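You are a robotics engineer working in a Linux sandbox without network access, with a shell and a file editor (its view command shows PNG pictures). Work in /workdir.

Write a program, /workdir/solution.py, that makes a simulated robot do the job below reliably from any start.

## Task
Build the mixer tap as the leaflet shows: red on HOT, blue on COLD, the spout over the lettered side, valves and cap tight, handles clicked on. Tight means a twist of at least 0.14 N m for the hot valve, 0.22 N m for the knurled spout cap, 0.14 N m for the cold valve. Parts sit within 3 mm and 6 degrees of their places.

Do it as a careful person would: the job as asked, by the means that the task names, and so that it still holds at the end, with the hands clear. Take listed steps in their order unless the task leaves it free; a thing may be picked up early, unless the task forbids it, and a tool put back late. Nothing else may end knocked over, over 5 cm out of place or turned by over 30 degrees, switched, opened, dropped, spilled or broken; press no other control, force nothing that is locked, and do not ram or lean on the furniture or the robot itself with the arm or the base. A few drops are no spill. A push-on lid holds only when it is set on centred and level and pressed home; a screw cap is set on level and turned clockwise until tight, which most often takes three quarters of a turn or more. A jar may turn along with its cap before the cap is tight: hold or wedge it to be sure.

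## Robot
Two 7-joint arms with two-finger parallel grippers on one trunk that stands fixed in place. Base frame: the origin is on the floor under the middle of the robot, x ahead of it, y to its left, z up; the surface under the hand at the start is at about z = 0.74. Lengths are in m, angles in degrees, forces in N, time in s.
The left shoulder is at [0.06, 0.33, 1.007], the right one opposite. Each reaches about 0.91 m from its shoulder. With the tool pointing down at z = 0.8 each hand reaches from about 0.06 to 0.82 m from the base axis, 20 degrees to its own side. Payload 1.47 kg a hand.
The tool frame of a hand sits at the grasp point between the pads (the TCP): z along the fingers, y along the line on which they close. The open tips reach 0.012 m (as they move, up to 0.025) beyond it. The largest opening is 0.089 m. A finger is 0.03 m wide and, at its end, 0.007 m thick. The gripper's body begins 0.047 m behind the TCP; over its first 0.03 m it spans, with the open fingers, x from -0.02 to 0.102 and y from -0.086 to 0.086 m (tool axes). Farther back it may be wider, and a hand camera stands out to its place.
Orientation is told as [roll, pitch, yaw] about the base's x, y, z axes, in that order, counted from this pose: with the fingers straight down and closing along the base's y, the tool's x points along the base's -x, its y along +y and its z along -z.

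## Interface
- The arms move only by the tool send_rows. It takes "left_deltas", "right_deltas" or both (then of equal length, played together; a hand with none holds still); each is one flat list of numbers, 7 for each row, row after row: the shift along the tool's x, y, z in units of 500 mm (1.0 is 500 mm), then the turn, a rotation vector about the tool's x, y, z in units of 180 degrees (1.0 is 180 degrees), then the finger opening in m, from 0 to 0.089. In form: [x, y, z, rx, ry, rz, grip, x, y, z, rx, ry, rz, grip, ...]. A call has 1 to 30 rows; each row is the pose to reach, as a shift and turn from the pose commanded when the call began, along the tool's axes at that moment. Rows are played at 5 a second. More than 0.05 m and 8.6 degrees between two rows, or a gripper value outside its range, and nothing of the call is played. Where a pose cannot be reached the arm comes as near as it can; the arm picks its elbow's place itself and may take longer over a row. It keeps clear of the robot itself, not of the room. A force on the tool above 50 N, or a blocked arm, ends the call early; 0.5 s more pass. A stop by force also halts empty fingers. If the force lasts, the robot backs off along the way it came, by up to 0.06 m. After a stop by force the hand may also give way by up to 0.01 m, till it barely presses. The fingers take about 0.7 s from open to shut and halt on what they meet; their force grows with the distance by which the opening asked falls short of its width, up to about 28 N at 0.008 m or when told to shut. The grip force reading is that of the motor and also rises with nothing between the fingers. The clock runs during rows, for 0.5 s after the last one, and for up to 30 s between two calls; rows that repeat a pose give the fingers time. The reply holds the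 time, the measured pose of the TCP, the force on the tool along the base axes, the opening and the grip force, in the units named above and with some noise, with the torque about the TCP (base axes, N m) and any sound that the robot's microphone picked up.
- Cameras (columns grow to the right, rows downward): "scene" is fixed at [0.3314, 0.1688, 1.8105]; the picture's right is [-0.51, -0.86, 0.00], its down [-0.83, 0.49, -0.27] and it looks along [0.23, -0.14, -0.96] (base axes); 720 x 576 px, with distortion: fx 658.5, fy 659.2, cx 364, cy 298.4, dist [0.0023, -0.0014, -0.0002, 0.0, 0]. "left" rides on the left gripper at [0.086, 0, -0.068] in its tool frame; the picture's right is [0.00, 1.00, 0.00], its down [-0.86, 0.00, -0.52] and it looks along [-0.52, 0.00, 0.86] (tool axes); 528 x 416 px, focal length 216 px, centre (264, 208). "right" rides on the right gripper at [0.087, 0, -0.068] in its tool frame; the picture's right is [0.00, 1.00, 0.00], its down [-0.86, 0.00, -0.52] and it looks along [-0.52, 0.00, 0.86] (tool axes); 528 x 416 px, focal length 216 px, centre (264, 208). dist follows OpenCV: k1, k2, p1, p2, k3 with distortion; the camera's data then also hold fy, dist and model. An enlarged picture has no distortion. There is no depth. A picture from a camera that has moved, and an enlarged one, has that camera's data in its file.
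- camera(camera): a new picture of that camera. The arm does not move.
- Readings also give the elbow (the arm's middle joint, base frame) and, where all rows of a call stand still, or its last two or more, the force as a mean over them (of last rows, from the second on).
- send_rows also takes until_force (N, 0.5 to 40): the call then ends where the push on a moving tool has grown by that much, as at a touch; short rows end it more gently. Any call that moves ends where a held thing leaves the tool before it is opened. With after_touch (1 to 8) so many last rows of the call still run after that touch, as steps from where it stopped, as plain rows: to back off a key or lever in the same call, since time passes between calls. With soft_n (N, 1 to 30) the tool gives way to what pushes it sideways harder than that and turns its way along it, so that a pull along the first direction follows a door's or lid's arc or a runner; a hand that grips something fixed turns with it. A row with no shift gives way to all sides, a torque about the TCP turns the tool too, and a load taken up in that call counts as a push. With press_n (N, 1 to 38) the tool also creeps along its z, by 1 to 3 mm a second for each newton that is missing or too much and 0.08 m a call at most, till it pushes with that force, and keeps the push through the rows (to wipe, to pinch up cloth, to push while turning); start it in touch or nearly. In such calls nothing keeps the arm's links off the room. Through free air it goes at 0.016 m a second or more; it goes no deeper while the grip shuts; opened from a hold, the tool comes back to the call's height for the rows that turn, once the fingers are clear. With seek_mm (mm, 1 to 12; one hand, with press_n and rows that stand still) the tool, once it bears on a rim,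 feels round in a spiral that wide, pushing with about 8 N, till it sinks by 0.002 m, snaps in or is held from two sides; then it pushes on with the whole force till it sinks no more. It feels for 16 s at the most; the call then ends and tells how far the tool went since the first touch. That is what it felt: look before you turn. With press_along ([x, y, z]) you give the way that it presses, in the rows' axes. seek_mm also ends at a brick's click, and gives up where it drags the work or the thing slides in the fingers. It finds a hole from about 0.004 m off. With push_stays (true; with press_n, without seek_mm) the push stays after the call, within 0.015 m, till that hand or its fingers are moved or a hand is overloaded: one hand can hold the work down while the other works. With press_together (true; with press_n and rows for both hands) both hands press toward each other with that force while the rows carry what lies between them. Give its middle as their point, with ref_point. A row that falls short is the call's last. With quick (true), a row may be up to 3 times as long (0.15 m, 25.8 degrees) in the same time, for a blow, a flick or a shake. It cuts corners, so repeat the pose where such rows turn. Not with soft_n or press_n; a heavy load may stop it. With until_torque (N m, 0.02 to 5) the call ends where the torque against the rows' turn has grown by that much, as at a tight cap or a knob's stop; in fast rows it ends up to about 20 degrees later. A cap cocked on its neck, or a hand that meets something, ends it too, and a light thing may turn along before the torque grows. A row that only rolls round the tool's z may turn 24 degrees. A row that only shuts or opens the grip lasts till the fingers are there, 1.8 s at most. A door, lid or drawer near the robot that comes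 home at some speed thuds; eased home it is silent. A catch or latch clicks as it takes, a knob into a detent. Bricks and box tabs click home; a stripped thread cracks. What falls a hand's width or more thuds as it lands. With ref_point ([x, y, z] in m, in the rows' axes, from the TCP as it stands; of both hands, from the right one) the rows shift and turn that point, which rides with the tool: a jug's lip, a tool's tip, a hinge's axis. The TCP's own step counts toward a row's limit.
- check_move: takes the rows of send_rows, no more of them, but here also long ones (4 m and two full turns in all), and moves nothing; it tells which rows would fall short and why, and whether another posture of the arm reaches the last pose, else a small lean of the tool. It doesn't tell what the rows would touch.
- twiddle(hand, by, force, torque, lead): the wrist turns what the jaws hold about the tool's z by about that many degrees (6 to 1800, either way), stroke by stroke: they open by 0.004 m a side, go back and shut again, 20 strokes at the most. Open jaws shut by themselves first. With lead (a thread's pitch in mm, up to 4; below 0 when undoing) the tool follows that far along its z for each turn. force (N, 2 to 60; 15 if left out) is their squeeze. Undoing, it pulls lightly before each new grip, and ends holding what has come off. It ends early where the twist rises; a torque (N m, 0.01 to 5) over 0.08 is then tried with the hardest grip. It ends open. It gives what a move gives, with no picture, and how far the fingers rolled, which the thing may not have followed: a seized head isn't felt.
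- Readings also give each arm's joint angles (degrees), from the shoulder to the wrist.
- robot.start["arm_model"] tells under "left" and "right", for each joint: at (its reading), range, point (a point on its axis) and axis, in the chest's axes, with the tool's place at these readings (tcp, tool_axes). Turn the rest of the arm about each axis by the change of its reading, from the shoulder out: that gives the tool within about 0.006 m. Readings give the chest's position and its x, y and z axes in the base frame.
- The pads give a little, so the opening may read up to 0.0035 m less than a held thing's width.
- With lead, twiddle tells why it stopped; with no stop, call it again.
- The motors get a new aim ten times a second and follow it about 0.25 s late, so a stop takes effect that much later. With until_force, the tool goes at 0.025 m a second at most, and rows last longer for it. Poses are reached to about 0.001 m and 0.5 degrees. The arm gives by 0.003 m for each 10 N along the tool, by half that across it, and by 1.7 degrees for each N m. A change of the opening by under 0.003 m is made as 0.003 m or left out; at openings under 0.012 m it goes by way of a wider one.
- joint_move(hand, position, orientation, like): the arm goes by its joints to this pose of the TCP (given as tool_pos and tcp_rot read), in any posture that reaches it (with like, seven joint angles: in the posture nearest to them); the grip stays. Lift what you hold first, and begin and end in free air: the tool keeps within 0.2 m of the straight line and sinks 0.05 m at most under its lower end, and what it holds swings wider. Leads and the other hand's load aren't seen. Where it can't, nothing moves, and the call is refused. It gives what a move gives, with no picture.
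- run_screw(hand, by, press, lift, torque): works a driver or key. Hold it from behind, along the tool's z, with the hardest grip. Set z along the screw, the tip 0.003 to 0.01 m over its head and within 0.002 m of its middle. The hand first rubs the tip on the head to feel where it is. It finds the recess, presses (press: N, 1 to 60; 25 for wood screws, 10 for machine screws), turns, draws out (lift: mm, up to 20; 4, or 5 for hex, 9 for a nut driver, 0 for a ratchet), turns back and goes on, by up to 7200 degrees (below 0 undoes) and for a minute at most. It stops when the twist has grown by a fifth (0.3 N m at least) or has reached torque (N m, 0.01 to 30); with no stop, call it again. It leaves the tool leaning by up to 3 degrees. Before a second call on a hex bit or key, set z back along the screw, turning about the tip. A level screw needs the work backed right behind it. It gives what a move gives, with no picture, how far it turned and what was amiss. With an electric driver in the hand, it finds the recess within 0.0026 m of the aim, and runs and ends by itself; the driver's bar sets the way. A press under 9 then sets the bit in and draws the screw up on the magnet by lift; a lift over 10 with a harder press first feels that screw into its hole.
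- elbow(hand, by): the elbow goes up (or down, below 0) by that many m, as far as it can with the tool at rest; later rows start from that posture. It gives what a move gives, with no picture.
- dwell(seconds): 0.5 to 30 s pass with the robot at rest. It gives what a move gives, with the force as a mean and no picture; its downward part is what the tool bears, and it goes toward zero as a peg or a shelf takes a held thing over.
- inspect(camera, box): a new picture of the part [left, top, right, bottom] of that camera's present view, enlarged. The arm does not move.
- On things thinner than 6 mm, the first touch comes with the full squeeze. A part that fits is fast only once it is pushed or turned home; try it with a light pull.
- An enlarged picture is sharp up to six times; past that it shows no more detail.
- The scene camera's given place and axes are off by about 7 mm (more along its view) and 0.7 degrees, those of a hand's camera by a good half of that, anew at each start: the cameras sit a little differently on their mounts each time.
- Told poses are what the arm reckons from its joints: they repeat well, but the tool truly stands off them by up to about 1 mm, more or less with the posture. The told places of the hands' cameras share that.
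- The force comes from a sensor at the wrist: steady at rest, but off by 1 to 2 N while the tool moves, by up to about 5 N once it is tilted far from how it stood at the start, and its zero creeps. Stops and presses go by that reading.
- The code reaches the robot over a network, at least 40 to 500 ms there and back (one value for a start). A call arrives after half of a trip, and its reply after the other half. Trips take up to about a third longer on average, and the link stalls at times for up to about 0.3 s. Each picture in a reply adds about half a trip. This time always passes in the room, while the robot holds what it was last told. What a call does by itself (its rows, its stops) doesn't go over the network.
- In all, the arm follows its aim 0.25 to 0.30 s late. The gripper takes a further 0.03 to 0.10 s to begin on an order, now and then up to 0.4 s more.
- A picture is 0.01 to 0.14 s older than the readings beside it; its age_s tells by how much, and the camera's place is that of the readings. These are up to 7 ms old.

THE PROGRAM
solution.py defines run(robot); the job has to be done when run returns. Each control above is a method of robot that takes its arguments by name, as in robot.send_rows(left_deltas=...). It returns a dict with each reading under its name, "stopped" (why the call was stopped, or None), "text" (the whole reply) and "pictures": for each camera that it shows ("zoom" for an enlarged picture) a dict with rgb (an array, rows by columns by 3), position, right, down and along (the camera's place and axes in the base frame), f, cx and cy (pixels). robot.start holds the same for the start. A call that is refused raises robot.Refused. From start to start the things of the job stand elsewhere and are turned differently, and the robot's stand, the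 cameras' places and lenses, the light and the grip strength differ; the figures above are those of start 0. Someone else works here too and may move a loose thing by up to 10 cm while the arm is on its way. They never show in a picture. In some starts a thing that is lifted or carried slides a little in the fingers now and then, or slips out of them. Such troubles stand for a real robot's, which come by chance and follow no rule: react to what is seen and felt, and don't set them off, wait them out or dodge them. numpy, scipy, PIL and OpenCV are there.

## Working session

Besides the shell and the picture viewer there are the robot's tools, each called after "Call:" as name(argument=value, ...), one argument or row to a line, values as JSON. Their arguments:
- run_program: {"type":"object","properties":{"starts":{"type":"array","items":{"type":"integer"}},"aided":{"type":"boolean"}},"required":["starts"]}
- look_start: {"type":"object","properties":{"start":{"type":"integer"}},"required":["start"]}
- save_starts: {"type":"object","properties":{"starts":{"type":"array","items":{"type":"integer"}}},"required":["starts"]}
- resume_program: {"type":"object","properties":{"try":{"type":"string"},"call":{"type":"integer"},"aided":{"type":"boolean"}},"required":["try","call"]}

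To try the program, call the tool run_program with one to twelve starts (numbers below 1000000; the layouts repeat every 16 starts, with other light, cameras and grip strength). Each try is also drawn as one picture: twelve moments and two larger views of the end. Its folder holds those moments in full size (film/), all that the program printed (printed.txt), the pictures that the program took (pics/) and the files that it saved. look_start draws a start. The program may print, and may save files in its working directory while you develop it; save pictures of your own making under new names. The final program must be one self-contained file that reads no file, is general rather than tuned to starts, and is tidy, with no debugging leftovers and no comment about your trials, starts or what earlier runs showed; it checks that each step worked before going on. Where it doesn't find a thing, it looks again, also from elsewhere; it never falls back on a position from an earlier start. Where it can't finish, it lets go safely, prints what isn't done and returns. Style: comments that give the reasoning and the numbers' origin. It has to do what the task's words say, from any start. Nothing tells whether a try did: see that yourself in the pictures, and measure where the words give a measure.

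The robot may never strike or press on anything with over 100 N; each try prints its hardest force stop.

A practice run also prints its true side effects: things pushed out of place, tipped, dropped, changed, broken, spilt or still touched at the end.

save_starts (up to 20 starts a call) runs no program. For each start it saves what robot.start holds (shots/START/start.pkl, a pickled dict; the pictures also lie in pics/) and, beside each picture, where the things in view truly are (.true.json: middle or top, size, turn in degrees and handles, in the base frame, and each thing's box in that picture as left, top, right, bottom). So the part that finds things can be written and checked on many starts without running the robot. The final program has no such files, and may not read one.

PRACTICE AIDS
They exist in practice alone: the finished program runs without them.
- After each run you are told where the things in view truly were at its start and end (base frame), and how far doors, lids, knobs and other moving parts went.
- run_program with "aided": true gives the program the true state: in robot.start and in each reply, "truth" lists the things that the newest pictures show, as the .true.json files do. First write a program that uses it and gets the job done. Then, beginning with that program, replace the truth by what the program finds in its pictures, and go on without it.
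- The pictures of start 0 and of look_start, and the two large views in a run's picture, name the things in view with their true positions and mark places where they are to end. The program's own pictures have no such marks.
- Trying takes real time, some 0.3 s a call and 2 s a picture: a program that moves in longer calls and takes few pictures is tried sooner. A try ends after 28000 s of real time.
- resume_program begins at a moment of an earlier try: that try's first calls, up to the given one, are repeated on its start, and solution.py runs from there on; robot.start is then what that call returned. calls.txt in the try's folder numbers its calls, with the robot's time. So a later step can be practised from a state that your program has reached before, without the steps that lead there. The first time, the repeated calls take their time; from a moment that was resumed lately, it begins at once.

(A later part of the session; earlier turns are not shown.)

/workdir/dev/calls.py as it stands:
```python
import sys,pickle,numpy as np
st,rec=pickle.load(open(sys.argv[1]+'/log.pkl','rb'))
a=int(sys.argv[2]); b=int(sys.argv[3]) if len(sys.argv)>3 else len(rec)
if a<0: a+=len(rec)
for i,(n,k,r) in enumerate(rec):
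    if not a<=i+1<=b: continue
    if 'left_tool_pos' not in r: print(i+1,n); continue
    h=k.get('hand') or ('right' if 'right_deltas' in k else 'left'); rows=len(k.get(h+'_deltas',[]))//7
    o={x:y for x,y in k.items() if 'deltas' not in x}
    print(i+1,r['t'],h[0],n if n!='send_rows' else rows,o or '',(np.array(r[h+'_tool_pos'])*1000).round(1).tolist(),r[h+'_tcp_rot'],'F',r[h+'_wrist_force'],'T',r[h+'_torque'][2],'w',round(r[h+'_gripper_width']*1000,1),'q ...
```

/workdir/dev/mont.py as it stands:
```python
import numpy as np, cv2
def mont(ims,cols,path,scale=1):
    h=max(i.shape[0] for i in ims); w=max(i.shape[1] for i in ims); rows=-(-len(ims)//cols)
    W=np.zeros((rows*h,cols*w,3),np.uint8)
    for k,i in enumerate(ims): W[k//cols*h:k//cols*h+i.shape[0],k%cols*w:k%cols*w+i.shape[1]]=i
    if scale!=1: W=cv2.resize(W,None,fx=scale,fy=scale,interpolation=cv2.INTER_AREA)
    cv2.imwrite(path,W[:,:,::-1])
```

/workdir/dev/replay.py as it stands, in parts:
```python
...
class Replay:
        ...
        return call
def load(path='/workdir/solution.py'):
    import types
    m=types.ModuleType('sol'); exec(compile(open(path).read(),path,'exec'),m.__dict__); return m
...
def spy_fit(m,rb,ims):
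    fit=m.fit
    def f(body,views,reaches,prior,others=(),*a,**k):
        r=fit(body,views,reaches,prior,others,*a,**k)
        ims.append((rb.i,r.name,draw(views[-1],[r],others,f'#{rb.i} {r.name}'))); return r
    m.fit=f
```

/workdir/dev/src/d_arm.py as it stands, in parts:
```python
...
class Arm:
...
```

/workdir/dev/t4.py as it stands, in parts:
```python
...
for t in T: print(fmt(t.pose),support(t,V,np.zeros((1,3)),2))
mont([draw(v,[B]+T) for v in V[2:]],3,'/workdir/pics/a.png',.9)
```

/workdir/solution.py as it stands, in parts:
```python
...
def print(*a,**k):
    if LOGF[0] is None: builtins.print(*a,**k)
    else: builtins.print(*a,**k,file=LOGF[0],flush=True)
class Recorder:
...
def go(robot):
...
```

```bash
cd /workdir; for d in $(ls -d runs/* | tail -4); do echo "=== $d"; ls -l --time-style=full-iso $d/log.pkl | cut -c30-70; grep -v '^#\|^   fit\|^twist\|^turned\|^plan\|^  \|^\[' $d/log.txt | cut -c1-130 | tail -n 32; done
```

```text
=== runs/010_start0
236 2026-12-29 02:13:52.791923213 +0000 r
sweep 23.88204996323421 293.8820499632342
valve touch at t[0.1, -0.1, 0.7] r[-0.2, -0.1, 0.3]
==> valve t[-0.71, -0.12, -1.52] r[0.1, 0.2, 3.6] z 44.96869696415433
shroud touch at t[-0.62, -0.14, 0.58] r[0.2, 0.1, -0.1]
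==> shroud t[1.05, -1.61, -0.5] r[-1.5, -0.7, -1.1] z 44.5039316669704
shroud touch at t[0.13, -0.31, 2.26] r[-0.1, 0.0, 0.1]
shroud pressed to 7 t[0.57, -0.36, 2.16] r[-0.1, 0.0, 0.1]
shroud pressed to 14 t[0.71, -0.33, 2.16] r[-0.1, -0.1, 0.2]
shroud pressed to 22 t[3.65, -0.23, -4.44] r[-0.1, -0.7, 0.2]
==> shroud t[0.98, -0.71, 1.89] r[-0.2, -0.4, -0.5] z 46.88726958809502
handle touch at t[0.05, -0.03, 13.83] r[0.0, 0.0, -0.2]
handle pressed to 7 t[0.03, 0.28, 3.63] r[0.2, 0.0, -0.2]
==> handle t[0.19, -0.1, 3.79] r[-0.5, 0.2, -0.2] z 84.78748872708115
top at 8 113.30000000000007
top at 14 113.20000000000005
top at 20 113.10000000000002
top at 26 113.10000000000002
top at 32 112.89999999999998
top at 38 111.89999999999998
==> handle t[0.34, 0.01, 2.86] r[-0.3, 0.1, -0.3] z 83.85854803146947
handle touch at t[0.57, -0.27, 6.68] r[-0.1, 0.5, -0.1]
handle pressed to 7 t[0.73, -0.21, 6.58] r[-0.0, 0.4, -0.1]
==> handle t[0.58, 0.08, 6.4] r[0.3, 0.9, -0.4] z 87.40252709095091
top at 8 115.60000000000002
top at 14 115.50000000000011
top at 20 114.50000000000011
top at 26 114.40000000000009
top at 32 114.40000000000009
top at 38 114.40000000000009
Traceback (most recent call last):
<run_path>.Trouble: the left arm fell short

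=== runs/010_start17
531 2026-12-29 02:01:50.673508279 +0000 r
Traceback (most recent call last):
<run_path>.Trouble: no free way for the left arm

=== runs/010_start18
761 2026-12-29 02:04:17.882182158 +0000 r
deck t[615.36, 227.15, 740.0] r[-0.0, -0.0, -14.8] left t[1.2, 5.23, 6.11] r[-0.0, 0.3, -0.3]
right t[1.77, 0.35, -6.58] r[-0.5, -0.5, 0.4] 0.7811735431937499
base ring touch at t[-0.14, 0.8, -0.53] r[0.0, -0.2, 0.0]
==> base ring t[-0.32, 0.69, -0.05] r[-0.1, -0.1, -0.1] z 32.882229616141444
base ring touch at t[-0.4, 0.54, -0.05] r[0.0, -0.1, -0.0]
==> base ring t[0.44, 0.77, -0.22] r[-0.0, 0.2, 0.4] z 32.845561716901216
sweep 37.06079195465074 307.06079195465077
Traceback (most recent call last):
<run_path>.Trouble: no way to grip the valve

=== runs/010_start19
123 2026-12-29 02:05:44.745245714 +0000 r
deck t[632.04, 217.44, 740.0] r[-0.0, -0.0, 177.4] left t[0.43, 0.71, 6.65] r[0.0, -0.5, 0.1]
right t[-2.16, -2.84, -3.71] r[0.3, -0.2, 0.4] 0.7815189608613274
base ring touch at t[0.03, 0.38, -0.1] r[0.0, 0.1, -0.0]
==> base ring t[-0.43, 0.71, -0.41] r[0.4, 0.2, 0.1] z 32.6006571615884
base ring touch at t[0.56, 0.16, -0.23] r[0.2, -0.2, 0.3]
==> base ring t[0.13, 0.49, -0.62] r[-0.0, -0.2, -0.2] z 32.36767595697222
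sweep 33.71893693459492 303.7189369345949
valve touch at t[0.34, -0.91, 9.52] r[-0.1, -0.3, 0.1]
valve pressed to 7 t[0.3, -0.99, 9.52] r[-0.3, -0.2, 0.2]
valve pressed to 14 t[0.3, -1.1, 9.51] r[-0.3, -0.1, 0.2]
valve pressed to 22 t[0.29, -1.53, 9.42] r[-0.4, -0.2, 0.2]
valve pressed to 30 t[0.36, -2.53, 9.32] r[-0.6, -0.1, 0.2]
Traceback (most recent call last):
Refused: row 1 steps farther than a row can; nothing moved
```

```bash
cd /workdir
grep -v '^   fit\|^plan' runs/010_start0/log.txt | sed -n '/^sweep/,/^shroud touch/p' | sed 's/the commanded pose.*//; s/stopped in row//' | cut -c1-190 | grep -v 'grip' | head -70
```

```text
sweep 18.263210575057656 288.26321057505766
#101 {'until_force': 5.0} t=156.5 p=[507.7, 479.2, 777.5] r=[0.0, -14.9, 174.0] F=[-0.2, -0.2, 0.0] T=[0.03, -0.02, -0.01] w=44.1 gf=0.2 stop=None
#106 {'until_force': 3} t=166.8 p=[362.8, -104.7, 773.5] r=[0.3, -12.8, 35.4] F=[0.2, -0.3, 0.3] T=[0.03, -0.01, 0.01] w=30.0 gf=27.8 stop= 6 (left hand): the force on the tool changed by as
#111 {'until_force': 5.0} t=181.0 p=[371.7, -97.4, 771.6] r=[-0.1, -35.3, -144.3] F=[-0.2, -0.4, 0.4] T=[0.06, -0.06, -0.03] w=44.7 gf=0.1 stop=None
#116 {'until_force': 3} t=190.4 p=[357.8, -116.9, 771.8] r=[1.2, 53.8, -126.7] F=[0.4, -0.4, 0.3] T=[0.04, 0.05, 0.06] w=30.0 gf=28.4 stop= 5 (left hand): the force on the tool changed by as
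#121 {'until_force': 5.0} t=200.6 p=[369.3, -101.4, 780.5] r=[-0.2, 0.0, -157.4] F=[-0.1, -0.3, 0.5] T=[0.05, -0.02, 0.0] w=38.9 gf=0.1 stop=None
#126 {'until_force': 5.0} t=209.2 p=[509.4, 103.6, 827.6] r=[-0.5, 0.0, -124.7] F=[-0.3, -0.1, 1.0] T=[0.03, -0.02, 0.01] w=26.0 gf=27.8 stop= 8 (left hand): the force on the tool changed by
valve touch at t[-0.19, -0.03, 0.93] r[0.3, -0.1, 0.0]
#127 {'until_torque': 0.084, 'press_n': 4} t=213.8 p=[508.9, 103.1, 826.4] r=[0.2, -0.1, 18.0] F=[-3.5, 0.3, 4.8] T=[-0.13, -0.24, 0.02] w=26.0 gf=27.9 stop=None
turned 217.2998254668533
#131 {'until_torque': 0.084} t=225.4 p=[508.5, 103.2, 822.9] r=[0.0, 0.1, 18.0] F=[-3.2, -1.1, 1.3] T=[-0.12, -0.4, -0.04] w=26.0 gf=27.8 stop=None
turned 457.49895279580306
#135 {'until_torque': 0.084} t=237.8 p=[508.9, 103.3, 824.6] r=[0.1, 0.1, 18.6] F=[0.0, -0.3, 0.2] T=[0.05, -0.01, 0.01] w=26.0 gf=28.2 stop=None
turned 697.0993018623624
#139 {'until_torque': 0.084} t=249.9 p=[508.2, 103.3, 824.5] r=[0.0, 0.1, 17.8] F=[-0.9, -1.7, 3.4] T=[-0.1, -0.23, 0.02] w=26.0 gf=28.1 stop=None
turned 937.7994763955091
#143 {'until_torque': 0.084} t=260.3 p=[508.8, 103.7, 825.1] r=[0.0, 0.1, 135.5] F=[0.1, 0.3, 0.1] T=[0.03, -0.01, -0.12] w=26.0 gf=27.6 stop= 11 (left hand): the torque grew by the amount a
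turned 1060.499650928656
#144 {'until_torque': 0.161} t=262.8 p=[508.8, 103.7, 825.1] r=[0.0, 0.2, 130.0] F=[-0.3, -0.2, 0.2] T=[0.02, -0.03, -0.09] w=26.0 gf=27.5 stop= 5 (left hand): the torque grew by the amount 
twist 128.7 0.17 26.0
twist 126.6 0.18 26.0
twist 124.5 0.21 26.0
twist 122.5 0.22 26.0
twist 120.6 0.25 26.0
twist 118.7 0.25 26.0
twist 116.8 0.25 26.0
twist 115.0 0.36 26.0
twist 113.6 0.78 26.5
twist 111.9 0.86 26.9
==> valve t[-0.6, -0.2, -4.18] r[0.1, -0.1, 0.0] z 42.32335907960362
sweep 23.88204996323421 293.8820499632342
#160 {'until_force': 5.0} t=288.3 p=[515.1, -190.1, 779.6] r=[0.0, -25.3, -113.6] F=[-0.2, -0.4, 0.9] T=[0.07, -0.06, -0.01] w=38.4 gf=0.1 stop=None
#165 {'until_force': 3} t=297.6 p=[355.6, -118.0, 778.2] r=[0.7, 64.7, -129.4] F=[0.3, -0.2, 0.9] T=[0.01, 0.04, 0.04] w=30.0 gf=27.5 stop= 6 (left hand): the force on the tool changed by as
#170 {'until_force': 5.0} t=308.2 p=[370.6, -100.3, 780.6] r=[-0.2, 0.3, -159.6] F=[-0.2, -0.3, 0.2] T=[0.04, -0.03, -0.01] w=41.6 gf=0.0 stop=None
#175 {'until_force': 5.0} t=317.8 p=[685.0, 88.5, 827.8] r=[-0.4, 0.6, -124.5] F=[-0.2, -0.6, 0.6] T=[0.08, -0.03, 0.0] w=26.0 gf=27.7 stop= 8 (left hand): the force on the tool changed by a
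valve touch at t[0.1, -0.1, 0.7] r[-0.2, -0.1, 0.3]
#176 {'until_torque': 0.084, 'press_n': 4} t=322.6 p=[683.5, 87.1, 826.8] r=[0.3, -0.3, 23.8] F=[-6.9, 1.0, 3.8] T=[-0.28, -0.15, 0.02] w=26.0 gf=27.6 stop=None
turned 211.7013090209966
#180 {'until_torque': 0.084} t=335.6 p=[683.1, 85.3, 822.7] r=[0.0, 0.2, 65.3] F=[-0.7, -0.4, 0.2] T=[0.06, 0.0, -0.04] w=26.0 gf=28.5 stop= 18 (left hand): the torque grew by the amount ask
turned 410.2034034437453
#184 {'until_torque': 0.161} t=347.8 p=[685.2, 88.3, 825.3] r=[-0.1, -0.1, -154.5] F=[2.6, -1.9, 0.4] T=[0.07, -0.03, 0.02] w=26.0 gf=28.3 stop=None
twist 203.5 0.038 26.0
twist 201.4 0.018 26.0
twist 199.4 0.018 26.0
twist 197.4 0.038 26.0
twist 195.3 0.028 26.0
twist 193.3 0.028 26.0
twist 191.6 0.028 26.5
twist 189.2 0.038 26.5
twist 187.5 0.038 26.5
twist 185.7 0.028 26.5
twist 183.6 0.028 26.5
twist 181.6 0.038 26.0
twist 179.5 0.038 26.0
twist 177.5 0.038 26.0
==> valve t[-0.71, -0.12, -1.52] r[0.1, 0.2, 3.6] z 44.96869696415433
#204 {'until_force': 5.0} t=376.5 p=[552.0, 494.5, 774.1] r=[0.1, 0.0, -140.8] F=[-0.5, -0.5, 0.4] T=[0.07, -0.07, -0.01] w=55.2 gf=0.0 stop=None
#209 {'until_force': 5.0} t=388.1 p=[509.5, 103.4, 815.2] r=[0.5, 0.0, 175.3] F=[-0.2, -0.6, 0.5] T=[0.08, -0.09, -0.01] w=40.7 gf=27.6 stop= 17 (left hand): the force on the tool changed by
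shroud touch at t[-0.62, -0.14, 0.58] r[0.2, 0.1, -0.1]
```

```bash
cd /workdir && grep -v '^plan' runs/010_start19/log.txt | sed -n '/^sweep/,/^Trace/p' | sed 's/the commanded pose.*//; s/stopped in row//' | cut -c1-190; cat > dev/t2.py <<'EOF'
from replay import *
import io,contextlib
run=sys.argv[1]; lo,hi=int(sys.argv[2]),int(sys.argv[3])
rb=Replay(run); m=load(sys.argv[4] if len(sys.argv)>4 else run+'/solution.py'); ims=[]; spy_fit(m,rb,ims)
try:
    with contextlib.redirect_stdout(io.StringIO()): m.go(m.Recorder(rb))
except BaseException as e: print(repr(e))
d={}
for i,n,im in ims:
    if lo<=i<=hi: d[i,n]=im
print(list(d))
mont(list(d.values())[-16:],4,'/workdir/pics/a.png',.75)
EOF
cd dev; python3 t2.py /workdir/runs/010_start19 100 200
```

```text
sweep 33.71893693459492 303.7189369345949
   fit #100 valve t[0.12, -0.47, -0.86] r[4.9, 0.5, 0.0] 0.83
#101 {'until_force': 5.0} t=145.5 p=[413.9, 424.3, 769.8] r=[0.0, -9.9, -122.6] F=[0.0, -0.4, 0.2] T=[0.06, -0.01, 0.0] w=44.5 gf=0.0 stop=None
#102 grip 0 t=146.8 p=[414.0, 424.4, 770.0] r=[0.0, -9.9, -122.6] F=[0.2, -0.4, 0.6] T=[0.06, -0.01, -0.01] w=30.1 gf=28.1 stop=None
   fit #105 valve t[-0.56, 0.49, -1.34] r[-1.5, 0.0, 0.1] 0.74
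   fit #105 valve t[-0.51, 2.76, -5.83] r[3.8, 0.1, 0.2] 0.74
#106 {'until_force': 3} t=153.8 p=[495.4, 54.3, 770.5] r=[0.0, -13.3, -123.0] F=[-0.1, -0.4, 0.4] T=[0.07, 0.0, -0.01] w=30.1 gf=28.4 stop= 6 (left hand): the force on the tool changed by as
#107 grip 42 t=155.0 p=[495.4, 54.3, 770.5] r=[0.0, -13.3, -123.0] F=[0.1, -0.4, 0.3] T=[0.07, 0.0, -0.01] w=42.2 gf=0.1 stop=None
   fit #110 valve t[-0.48, 0.19, -0.86] r[0.5, 0.1, -9.9] 0.71
#111 {'until_force': 5.0} t=168.2 p=[488.0, 43.3, 771.8] r=[-0.2, -25.4, 56.9] F=[-1.0, -0.1, -0.2] T=[0.03, -0.16, -0.03] w=42.2 gf=0.1 stop=None
#112 grip 0 t=169.7 p=[487.8, 43.5, 771.7] r=[-0.2, -25.4, 56.9] F=[-1.1, 0.0, 0.0] T=[0.02, -0.15, -0.02] w=30.1 gf=27.3 stop=None
   fit #115 valve t[-0.82, -0.01, 0.39] r[-0.4, 0.0, 0.0] 0.65
   fit #115 valve t[-0.08, -0.18, 2.96] r[-1.6, -3.0, 1.6] 0.59
#116 {'until_force': 3} t=177.2 p=[506.7, 58.4, 772.8] r=[-1.3, 64.7, 28.9] F=[0.2, -0.4, 0.2] T=[-0.04, 0.04, 0.02] w=30.1 gf=28.1 stop= 6 (left hand): the force on the tool changed by as m
#117 grip 42 t=178.5 p=[506.7, 58.4, 772.8] r=[-1.3, 64.7, 28.9] F=[0.1, -0.2, -0.2] T=[-0.04, 0.02, 0.0] w=41.6 gf=0.2 stop=None
   fit #120 valve t[-0.33, 0.41, -0.0] r[0.0, 0.0, 0.1] 0.81
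#121 {'until_force': 5.0} t=187.1 p=[491.4, 50.9, 781.2] r=[0.1, 0.1, 60.3] F=[-0.1, -0.2, -0.1] T=[0.02, -0.02, 0.0] w=38.7 gf=0.0 stop=None
#122 grip 0 t=188.6 p=[491.4, 50.9, 781.4] r=[0.1, 0.1, 60.3] F=[-0.1, 0.0, 0.2] T=[0.0, -0.02, 0.0] w=25.9 gf=28.0 stop=None
   fit #125 valve t[0.86, -0.86, -1.85] r[-6.6, -4.0, 6.4] 0.27
   fit #125 valve t[0.96, 0.6, -0.08] r[-0.6, 1.4, 1.3] 0.55
   fit #125 deck t[0.41, 1.14, 0.0] r[0.0, 0.0, -0.1] 0.63
#126 {'until_force': 5.0} t=198.9 p=[720.0, 196.2, 845.7] r=[-1.7, -11.5, -108.3] F=[0.2, 0.1, 0.0] T=[0.04, 0.01, 0.0] w=25.9 gf=28.1 stop= 7 (left hand): the force on the tool changed by a
valve touch at t[0.34, -0.91, 9.52] r[-0.1, -0.3, 0.1]
#127 {'press_n': 7} t=201.2 p=[719.9, 196.2, 845.7] r=[-1.5, -11.4, -108.3] F=[-1.9, 1.7, 6.8] T=[0.04, 0.09, -0.01] w=25.9 gf=28.0 stop=None
valve pressed to 7 t[0.3, -0.99, 9.52] r[-0.3, -0.2, 0.2]
#128 {'press_n': 14} t=203.5 p=[719.9, 196.3, 845.7] r=[-1.4, -11.4, -108.3] F=[-4.3, 3.1, 13.3] T=[0.05, 0.19, -0.04] w=25.9 gf=27.9 stop=None
valve pressed to 14 t[0.3, -1.1, 9.51] r[-0.3, -0.1, 0.2]
#129 {'press_n': 22} t=205.8 p=[720.2, 196.5, 845.6] r=[-1.4, -11.3, -108.3] F=[-8.7, 6.3, 21.2] T=[0.11, 0.33, -0.08] w=25.9 gf=28.4 stop=None
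valve pressed to 22 t[0.29, -1.53, 9.42] r[-0.4, -0.2, 0.2]
#130 {'press_n': 30} t=208.1 p=[720.7, 197.2, 845.5] r=[-1.2, -11.2, -108.3] F=[-11.9, 8.9, 29.9] T=[0.11, 0.45, -0.12] w=25.9 gf=27.7 stop=None
valve pressed to 30 t[0.36, -2.53, 9.32] r[-0.6, -0.1, 0.2]
#131 {'until_torque': 0.084, 'press_n': 4} t=213.4 p=[719.3, 194.2, 845.9] r=[-5.8, 10.3, 32.9] F=[-0.5, -0.7, 4.3] T=[0.02, 0.06, 0.01] w=25.9 gf=28.2 stop=None
turned 218.15915312098576
#132 grip 36 t=215.1 p=[719.2, 194.2, 845.8] r=[-5.9, 10.3, 32.7] F=[0.0, -0.3, 0.2] T=[0.04, -0.01, 0.0] w=35.8 gf=0.1 stop=None
Traceback (most recent call last):
End()
[(100, 'valve'), (105, 'valve'), (110, 'valve'), (115, 'valve'), (120, 'valve'), (125, 'valve'), (125, 'deck')]
```

View /workdir/pics/a.png

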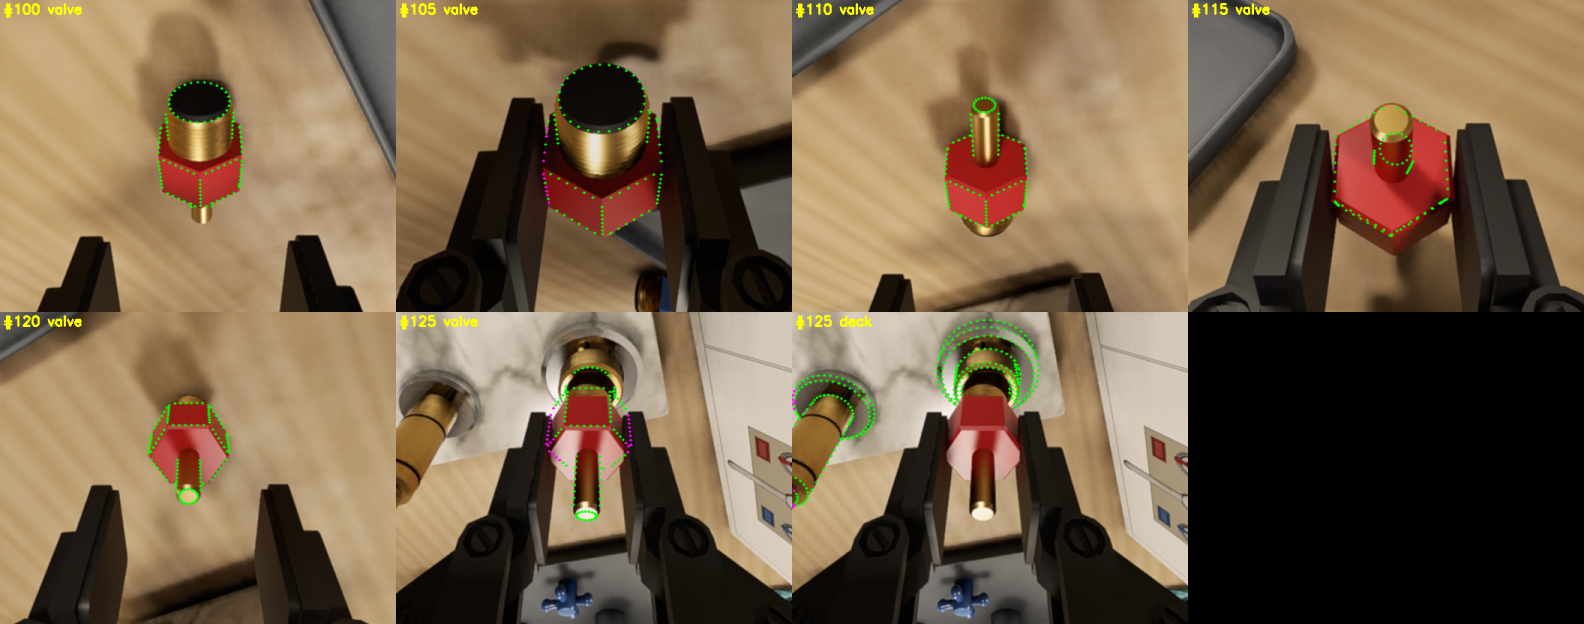

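```bash
cd /workdir && python3 - <<'EOF'
import pickle,re,collections
st,rec=pickle.load(open('runs/010_start19/log.pkl','rb'))
for i in (119,121,122,123,124):
    n,k,r=rec[i]; print(i+1,n,r.get('left_tool_pos'),r.get('left_tcp_rot'),r.get('left_gripper_width'),[(t['centre'],t['yaw'],t['tilt']) for t in r.get('truth',[]) if t['name']=='hot valve'])
st,rec=pickle.load(open('runs/010_start0/log.pkl','rb'))
keys=collections.Counter(k for n,a,r in rec for k in r); print([k for k,c in keys.items() if c<100])
for i,(n,a,r) in enumerate(rec):
    for l in r['text'].split('\n'):
        if not l.startswith(('t:','left_','right_','chest','left joints','right joints','stopped')) and n not in('inspect','camera'): print(i+1,l[:160])
EOF
python3 dev/calls.py runs/010_start0 127 135 | cut -c1-150;  python3 dev/calls.py runs/010_start0 -11 | cut -c1-170; grep -n "press_n': \(2\|3\)" runs/010_start0/log.txt | cut -c1-170 | head -6
```

```text
120 inspect None None None [([0.491, 0.049, 0.768], -60.0, 0)]
122 send_rows [0.4914, 0.0509, 0.7814] [0.1, 0.1, 60.3] 0.0259 [([0.49, 0.049, 0.768], -60.0, 0)]
123 send_rows [0.4912, 0.0507, 0.7996] [0.1, 0.1, 60.3] 0.0259 [([0.49, 0.048, 0.786], -60.0, 0)]
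124 send_rows [0.7176, 0.1967, 0.8538] [0.6, 0.2, -107.7] 0.0259 [([0.719, 0.199, 0.833], 132.0, 1)]
125 inspect None None None [([0.719, 0.199, 0.833], 132.0, 1)]
["right joints allow a turn about the tool's z of", '1.93 times; it has an f, cx and cy of its own', '5.70 times; it has an f, cx and cy of its own', '4.89 times; it has an f, cx and cy of its own', '6.00 times; it has an f, cx and cy of its own', '1.30 times; it has an f, cx and cy of its own', '3.77 times; it has an f, cx and cy of its own', '4.19 times; it has an f, cx and cy of its own', '1.73 times; it has an f, cx and cy of its own', '5.94 times; it has an f, cx and cy of its own', '4.25 times; it has an f, cx and cy of its own', '4.84 times; it has an f, cx and cy of its own', 'taken', '1.75 times; it has an f, cx and cy of its own', '2.85 times; it has an f, cx and cy of its own', '1.87 times; it has an f, cx and cy of its own', '2.70 times; it has an f, cx and cy of its own', '1.74 times; it has an f, cx and cy of its own', '2.30 times; it has an f, cx and cy of its own', '1.69 times; it has an f, cx and cy of its own', '2.74 times; it has an f, cx and cy of its own', '2.75 times; it has an f, cx and cy of its own', '2.31 times; it has an f, cx and cy of its own', '2.90 times; it has an f, cx and cy of its own', '1.79 times; it has an f, cx and cy of its own', '1.80 times; it has an f, cx and cy of its own', '2.92 times; it has an f, cx and cy of its own', '1.86 times; it has an f, cx and cy of its own', '1.28 times; it has an f, cx and cy of its own', '4.00 times; it has an f, cx and cy of its own', '3.83 times; it has an f, cx and cy of its own', '1.55 times; it has an f, cx and cy of its own', '5.39 times; it has an f, cx and cy of its own', '3.47 times; it has an f, cx and cy of its own', '4.47 times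; it has an f, cx and cy of its own', '4.57 times; it has an f, cx and cy of its own', '4.62 times; it has an f, cx and cy of its own', '3.07 times; it has an f, cx and cy of its own', 'left_mean force', 'right_mean force', '2.62 times; it has an f, cx and cy of its own', 'stopped in row 12 (left hand)', '3.52 times; it has an f, cx and cy of its own', '2.40 times; it has an f, cx and cy of its own', '2.38 times; it has an f, cx and cy of its own', 'stopped in row 11 (left hand)', '2.71 times; it has an f, cx and cy of its own', '2.64 times; it has an f, cx and cy of its own', '2.72 times; it has an f, cx and cy of its own', 'stopped in row 6 (left hand)', '2.20 times; it has an f, cx and cy of its own', '3.02 times; it has an f, cx and cy of its own', 'stopped in row 5 (left hand)', '2.42 times; it has an f, cx and cy of its own', '1.83 times; it has an f, cx and cy of its own', 'stopped in row 8 (left hand)', '2.79 times; it has an f, cx and cy of its own', '2.52 times; it has an f, cx and cy of its own', '3.00 times; it has an f, cx and cy of its own', '2.41 times; it has an f, cx and cy of its own', '1.84 times; it has an f, cx and cy of its own', 'stopped in row 18 (left hand)', '3.24 times; it has an f, cx and cy of its own', '1.94 times; it has an f, cx and cy of its own', 'stopped in row 17 (left hand)', '2.55 times; it has an f, cx and cy of its own', '3.06 times; it has an f, cx and cy of its own', 'stopped in row 6 (right hand)', '2.82 times; it has an f, cx and cy of its own', '2.00 times; it has an f, cx and cy of its own', '3.15 times; it has an f, cx and cy of its own', '2.36 times; it has an f, cx and cy of its own', 'stopped in row 7 (left hand)', '2.97 times; it has an f, cx and cy of its own', 'heard', '3.67 times; it has an f, cx and cy of its own', '2.87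 times; it has an f, cx and cy of its own', '2.63 times; it has an f, cx and cy of its own', '2.67 times; it has an f, cx and cy of its own', '2.34 times; it has an f, cx and cy of its own', 'stopped in row 9 (left hand)', '2.95 times; it has an f, cx and cy of its own']
262 heard: snap
300 heard: snap
127 213.8 l 19 {'until_torque': 0.084, 'press_n': 4} [508.9, 103.1, 826.4] [0.2, -0.1, 18.0] F [-3.5, 0.3, 4.8] T 0.02 w 26.0 q [1, 19, 27, 120, -13, 
128 215.6 l 2  [508.9, 103.1, 826.4] [0.2, -0.1, 17.7] F [0.0, -0.1, 0.6] T -0.01 w 35.9 q [1, 19, 27, 120, -13, 44, -126] 
129 219.2 l 14  [509.4, 104.3, 823.9] [-0.4, -0.2, -101.7] F [-0.1, -0.4, 0.3] T -0.01 w 35.9 q [34, 18, -7, 120, 4, 43, 102] 
130 220.6 l 2  [509.2, 104.3, 823.9] [-0.5, -0.2, -101.8] F [-1.4, -0.2, 0.7] T 0.01 w 26.0 q [34, 18, -7, 120, 4, 43, 102] 
131 225.4 l 20 {'until_torque': 0.084} [508.5, 103.2, 822.9] [0.0, 0.1, 18.0] F [-3.2, -1.1, 1.3] T -0.04 w 26.0 q [-1, 20, 29, 120, -14, 44, -125] 
132 226.8 l 2  [509.5, 104.1, 823.0] [0.4, 0.4, 18.5] F [0.0, 0.2, 0.1] T -0.01 w 35.7 q [-1, 20, 29, 119, -14, 44, -125] 
133 230.4 l 14  [508.7, 103.6, 825.4] [0.3, -0.1, -101.8] F [-0.3, -0.2, 0.3] T -0.01 w 35.7 q [32, 17, -6, 120, 2, 42, 103] 
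134 231.8 l 2  [509.0, 103.6, 825.6] [0.3, -0.1, -101.8] F [0.5, -0.4, 0.3] T 0.01 w 26.0 q [32, 17, -6, 120, 2, 42, 103] 
135 237.8 l 20 {'until_torque': 0.084} [508.9, 103.3, 824.6] [0.1, 0.1, 18.6] F [0.0, -0.3, 0.2] T 0.01 w 26.0 q [0, 20, 28, 120, -13, 44, -125] 
294 inspect
295 560.0 l 2  [684.1, 88.0, 904.1] [0.1, 0.1, 175.0] F [-0.4, -0.7, 0.2] T 0.0 w 0.0 q [18, 45, 6, 63, -4, 73, 18] 
296 561.2 l 2  [684.1, 88.1, 904.1] [0.1, 0.1, 175.0] F [-0.3, -0.6, 0.3] T 0.0 w 0.0 q [18, 45, 6, 63, -4, 73, 18] 
297 563.6 l 10 {'until_force': 4} [684.6, 89.4, 880.0] [0.1, 0.1, 175.0] F [-0.6, -0.7, 1.4] T 0.0 w 0.0 q [18, 46, 6, 65, -4, 69, 18] stopped in row 8 (left hand): the f
298 565.6 l 6 {'press_n': 8} [684.8, 89.3, 879.9] [0.1, 0.2, 175.1] F [-4.2, 1.0, 8.8] T 0.0 w 0.0 q [18, 46, 6, 65, -4, 69, 18] 
299 567.6 l 6 {'press_n': 14} [684.9, 89.2, 879.8] [0.0, -0.1, 175.1] F [-6.8, 2.3, 13.6] T 0.0 w 0.0 q [18, 46, 5, 65, -4, 70, 18] 
300 569.6 l 6 {'press_n': 20} [684.7, 89.4, 878.8] [0.0, 0.0, 175.0] F [-10.7, 3.8, 19.9] T -0.01 w 0.0 q [18, 46, 5, 65, -4, 69, 18] 
301 571.5 l 6 {'press_n': 26} [684.7, 89.4, 878.7] [0.0, 0.1, 175.0] F [-14.2, 5.2, 26.5] T -0.02 w 0.0 q [18, 46, 5, 65, -4, 69, 18] 
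302 573.5 l 6 {'press_n': 32} [684.7, 89.3, 878.7] [0.0, 0.1, 175.0] F [-17.1, 6.5, 31.6] T -0.03 w 0.0 q [18, 46, 5, 65, -4, 69, 18] 
303 575.5 l 6 {'press_n': 38} [684.7, 89.3, 878.7] [0.0, 0.2, 175.0] F [-20.8, 8.0, 38.2] T -0.04 w 0.0 q [18, 46, 5, 65, -4, 69, 18] 
304 577.5 l 6  [684.7, 89.3, 878.8] [0.0, -0.1, 175.0] F [-6.4, 2.1, 12.3] T -0.03 w 0.0 q [18, 46, 5, 65, -4, 70, 18] 
305 579.3 l 5  [684.5, 89.2, 889.1] [0.0, -0.1, 175.0] F [-0.2, -0.6, -0.3] T 0.0 w 0.0 q [18, 45, 5, 64, -4, 71, 18] 
174:#237 {'press_n': 22} t=449.1 p=[687.2, 86.2, 810.3] r=[-0.1, 0.4, 160.5] F=[-4.5, 1.8, 17.1] T=[0.14, 0.02, 0.0] w=40.7 gf=27.8 stop=None
199:#259 {'press_n': 20} t=487.8 p=[509.8, 104.0, 877.4] r=[-0.1, -0.2, 174.8] F=[-9.5, 4.5, 20.5] T=[0.19, 0.23, 0.0] w=0.0 gf=22.1 stop=None
201:#260 {'press_n': 26} t=489.8 p=[509.8, 104.0, 877.4] r=[0.0, 0.0, 174.8] F=[-10.5, 5.0, 25.2] T=[0.19, 0.27, 0.0] w=0.0 gf=22.0 stop=None
203:#261 {'press_n': 32} t=491.8 p=[509.9, 103.9, 877.2] r=[-0.1, -0.1, 174.8] F=[-13.3, 6.4, 32.0] T=[0.26, 0.4, 0.0] w=0.0 gf=22.1 stop=None
205:#262 {'press_n': 38} t=493.8 p=[509.8, 104.0, 876.2] r=[-0.2, -0.2, 174.8] F=[-18.0, 8.8, 38.5] T=[0.34, 0.5, -0.01] w=0.0 gf=21.8 stop=None heard: snap
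241:#300 {'press_n': 20} t=569.6 p=[684.7, 89.4, 878.8] r=[0.0, 0.0, 175.0] F=[-10.7, 3.8, 19.9] T=[0.19, 0.24, -0.01] w=0.0 gf=22.0 stop=None heard: snap
```

```bash
cd /workdir; ls; ls dev dev/src runs; wc -l dev/src/*.py dev/*.py
```

```text
dev
pics
runs
shots
show_truth.py
solution.py
start0
dev:
aid.py
aid2.py
ba.py
build.py
calls.py
core.py
e1.py
e2.py
lib0.py
meas.py
meas2.py
mont.py
off.py
replay.py
shapefit.py
shapefit2.py
src
t1.py
t2.py
t3.py
t4.py
v.pkl
v2.pkl
x1.py
x2.py
xl.npy

dev/src:
a_geometry.py
b_models.py
c_vision.py
d_arm.py
e_plan.py
f_bench.py
g_job.py

runs:
002_start0
003_start0
004_start0
005_start0
006_start0
007_start0
008_start0
009_start0
010_start0
010_start17
010_start18
010_start19
   237 dev/src/a_geometry.py
   113 dev/src/b_models.py
   221 dev/src/c_vision.py
   164 dev/src/d_arm.py
   109 dev/src/e_plan.py
    94 dev/src/f_bench.py
   220 dev/src/g_job.py
    47 dev/aid.py
    50 dev/aid2.py
    66 dev/ba.py
     5 dev/build.py
    10 dev/calls.py
  1158 dev/core.py
    20 dev/e1.py
    31 dev/e2.py
    61 dev/lib0.py
    30 dev/meas.py
     8 dev/meas2.py
     7 dev/mont.py
    25 dev/off.py
    49 dev/replay.py
   116 dev/shapefit.py
    54 dev/shapefit2.py
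    10 dev/t1.py
    12 dev/t2.py
     5 dev/t3.py
    17 dev/t4.py
    90 dev/x1.py
    42 dev/x2.py
  3071 total
```

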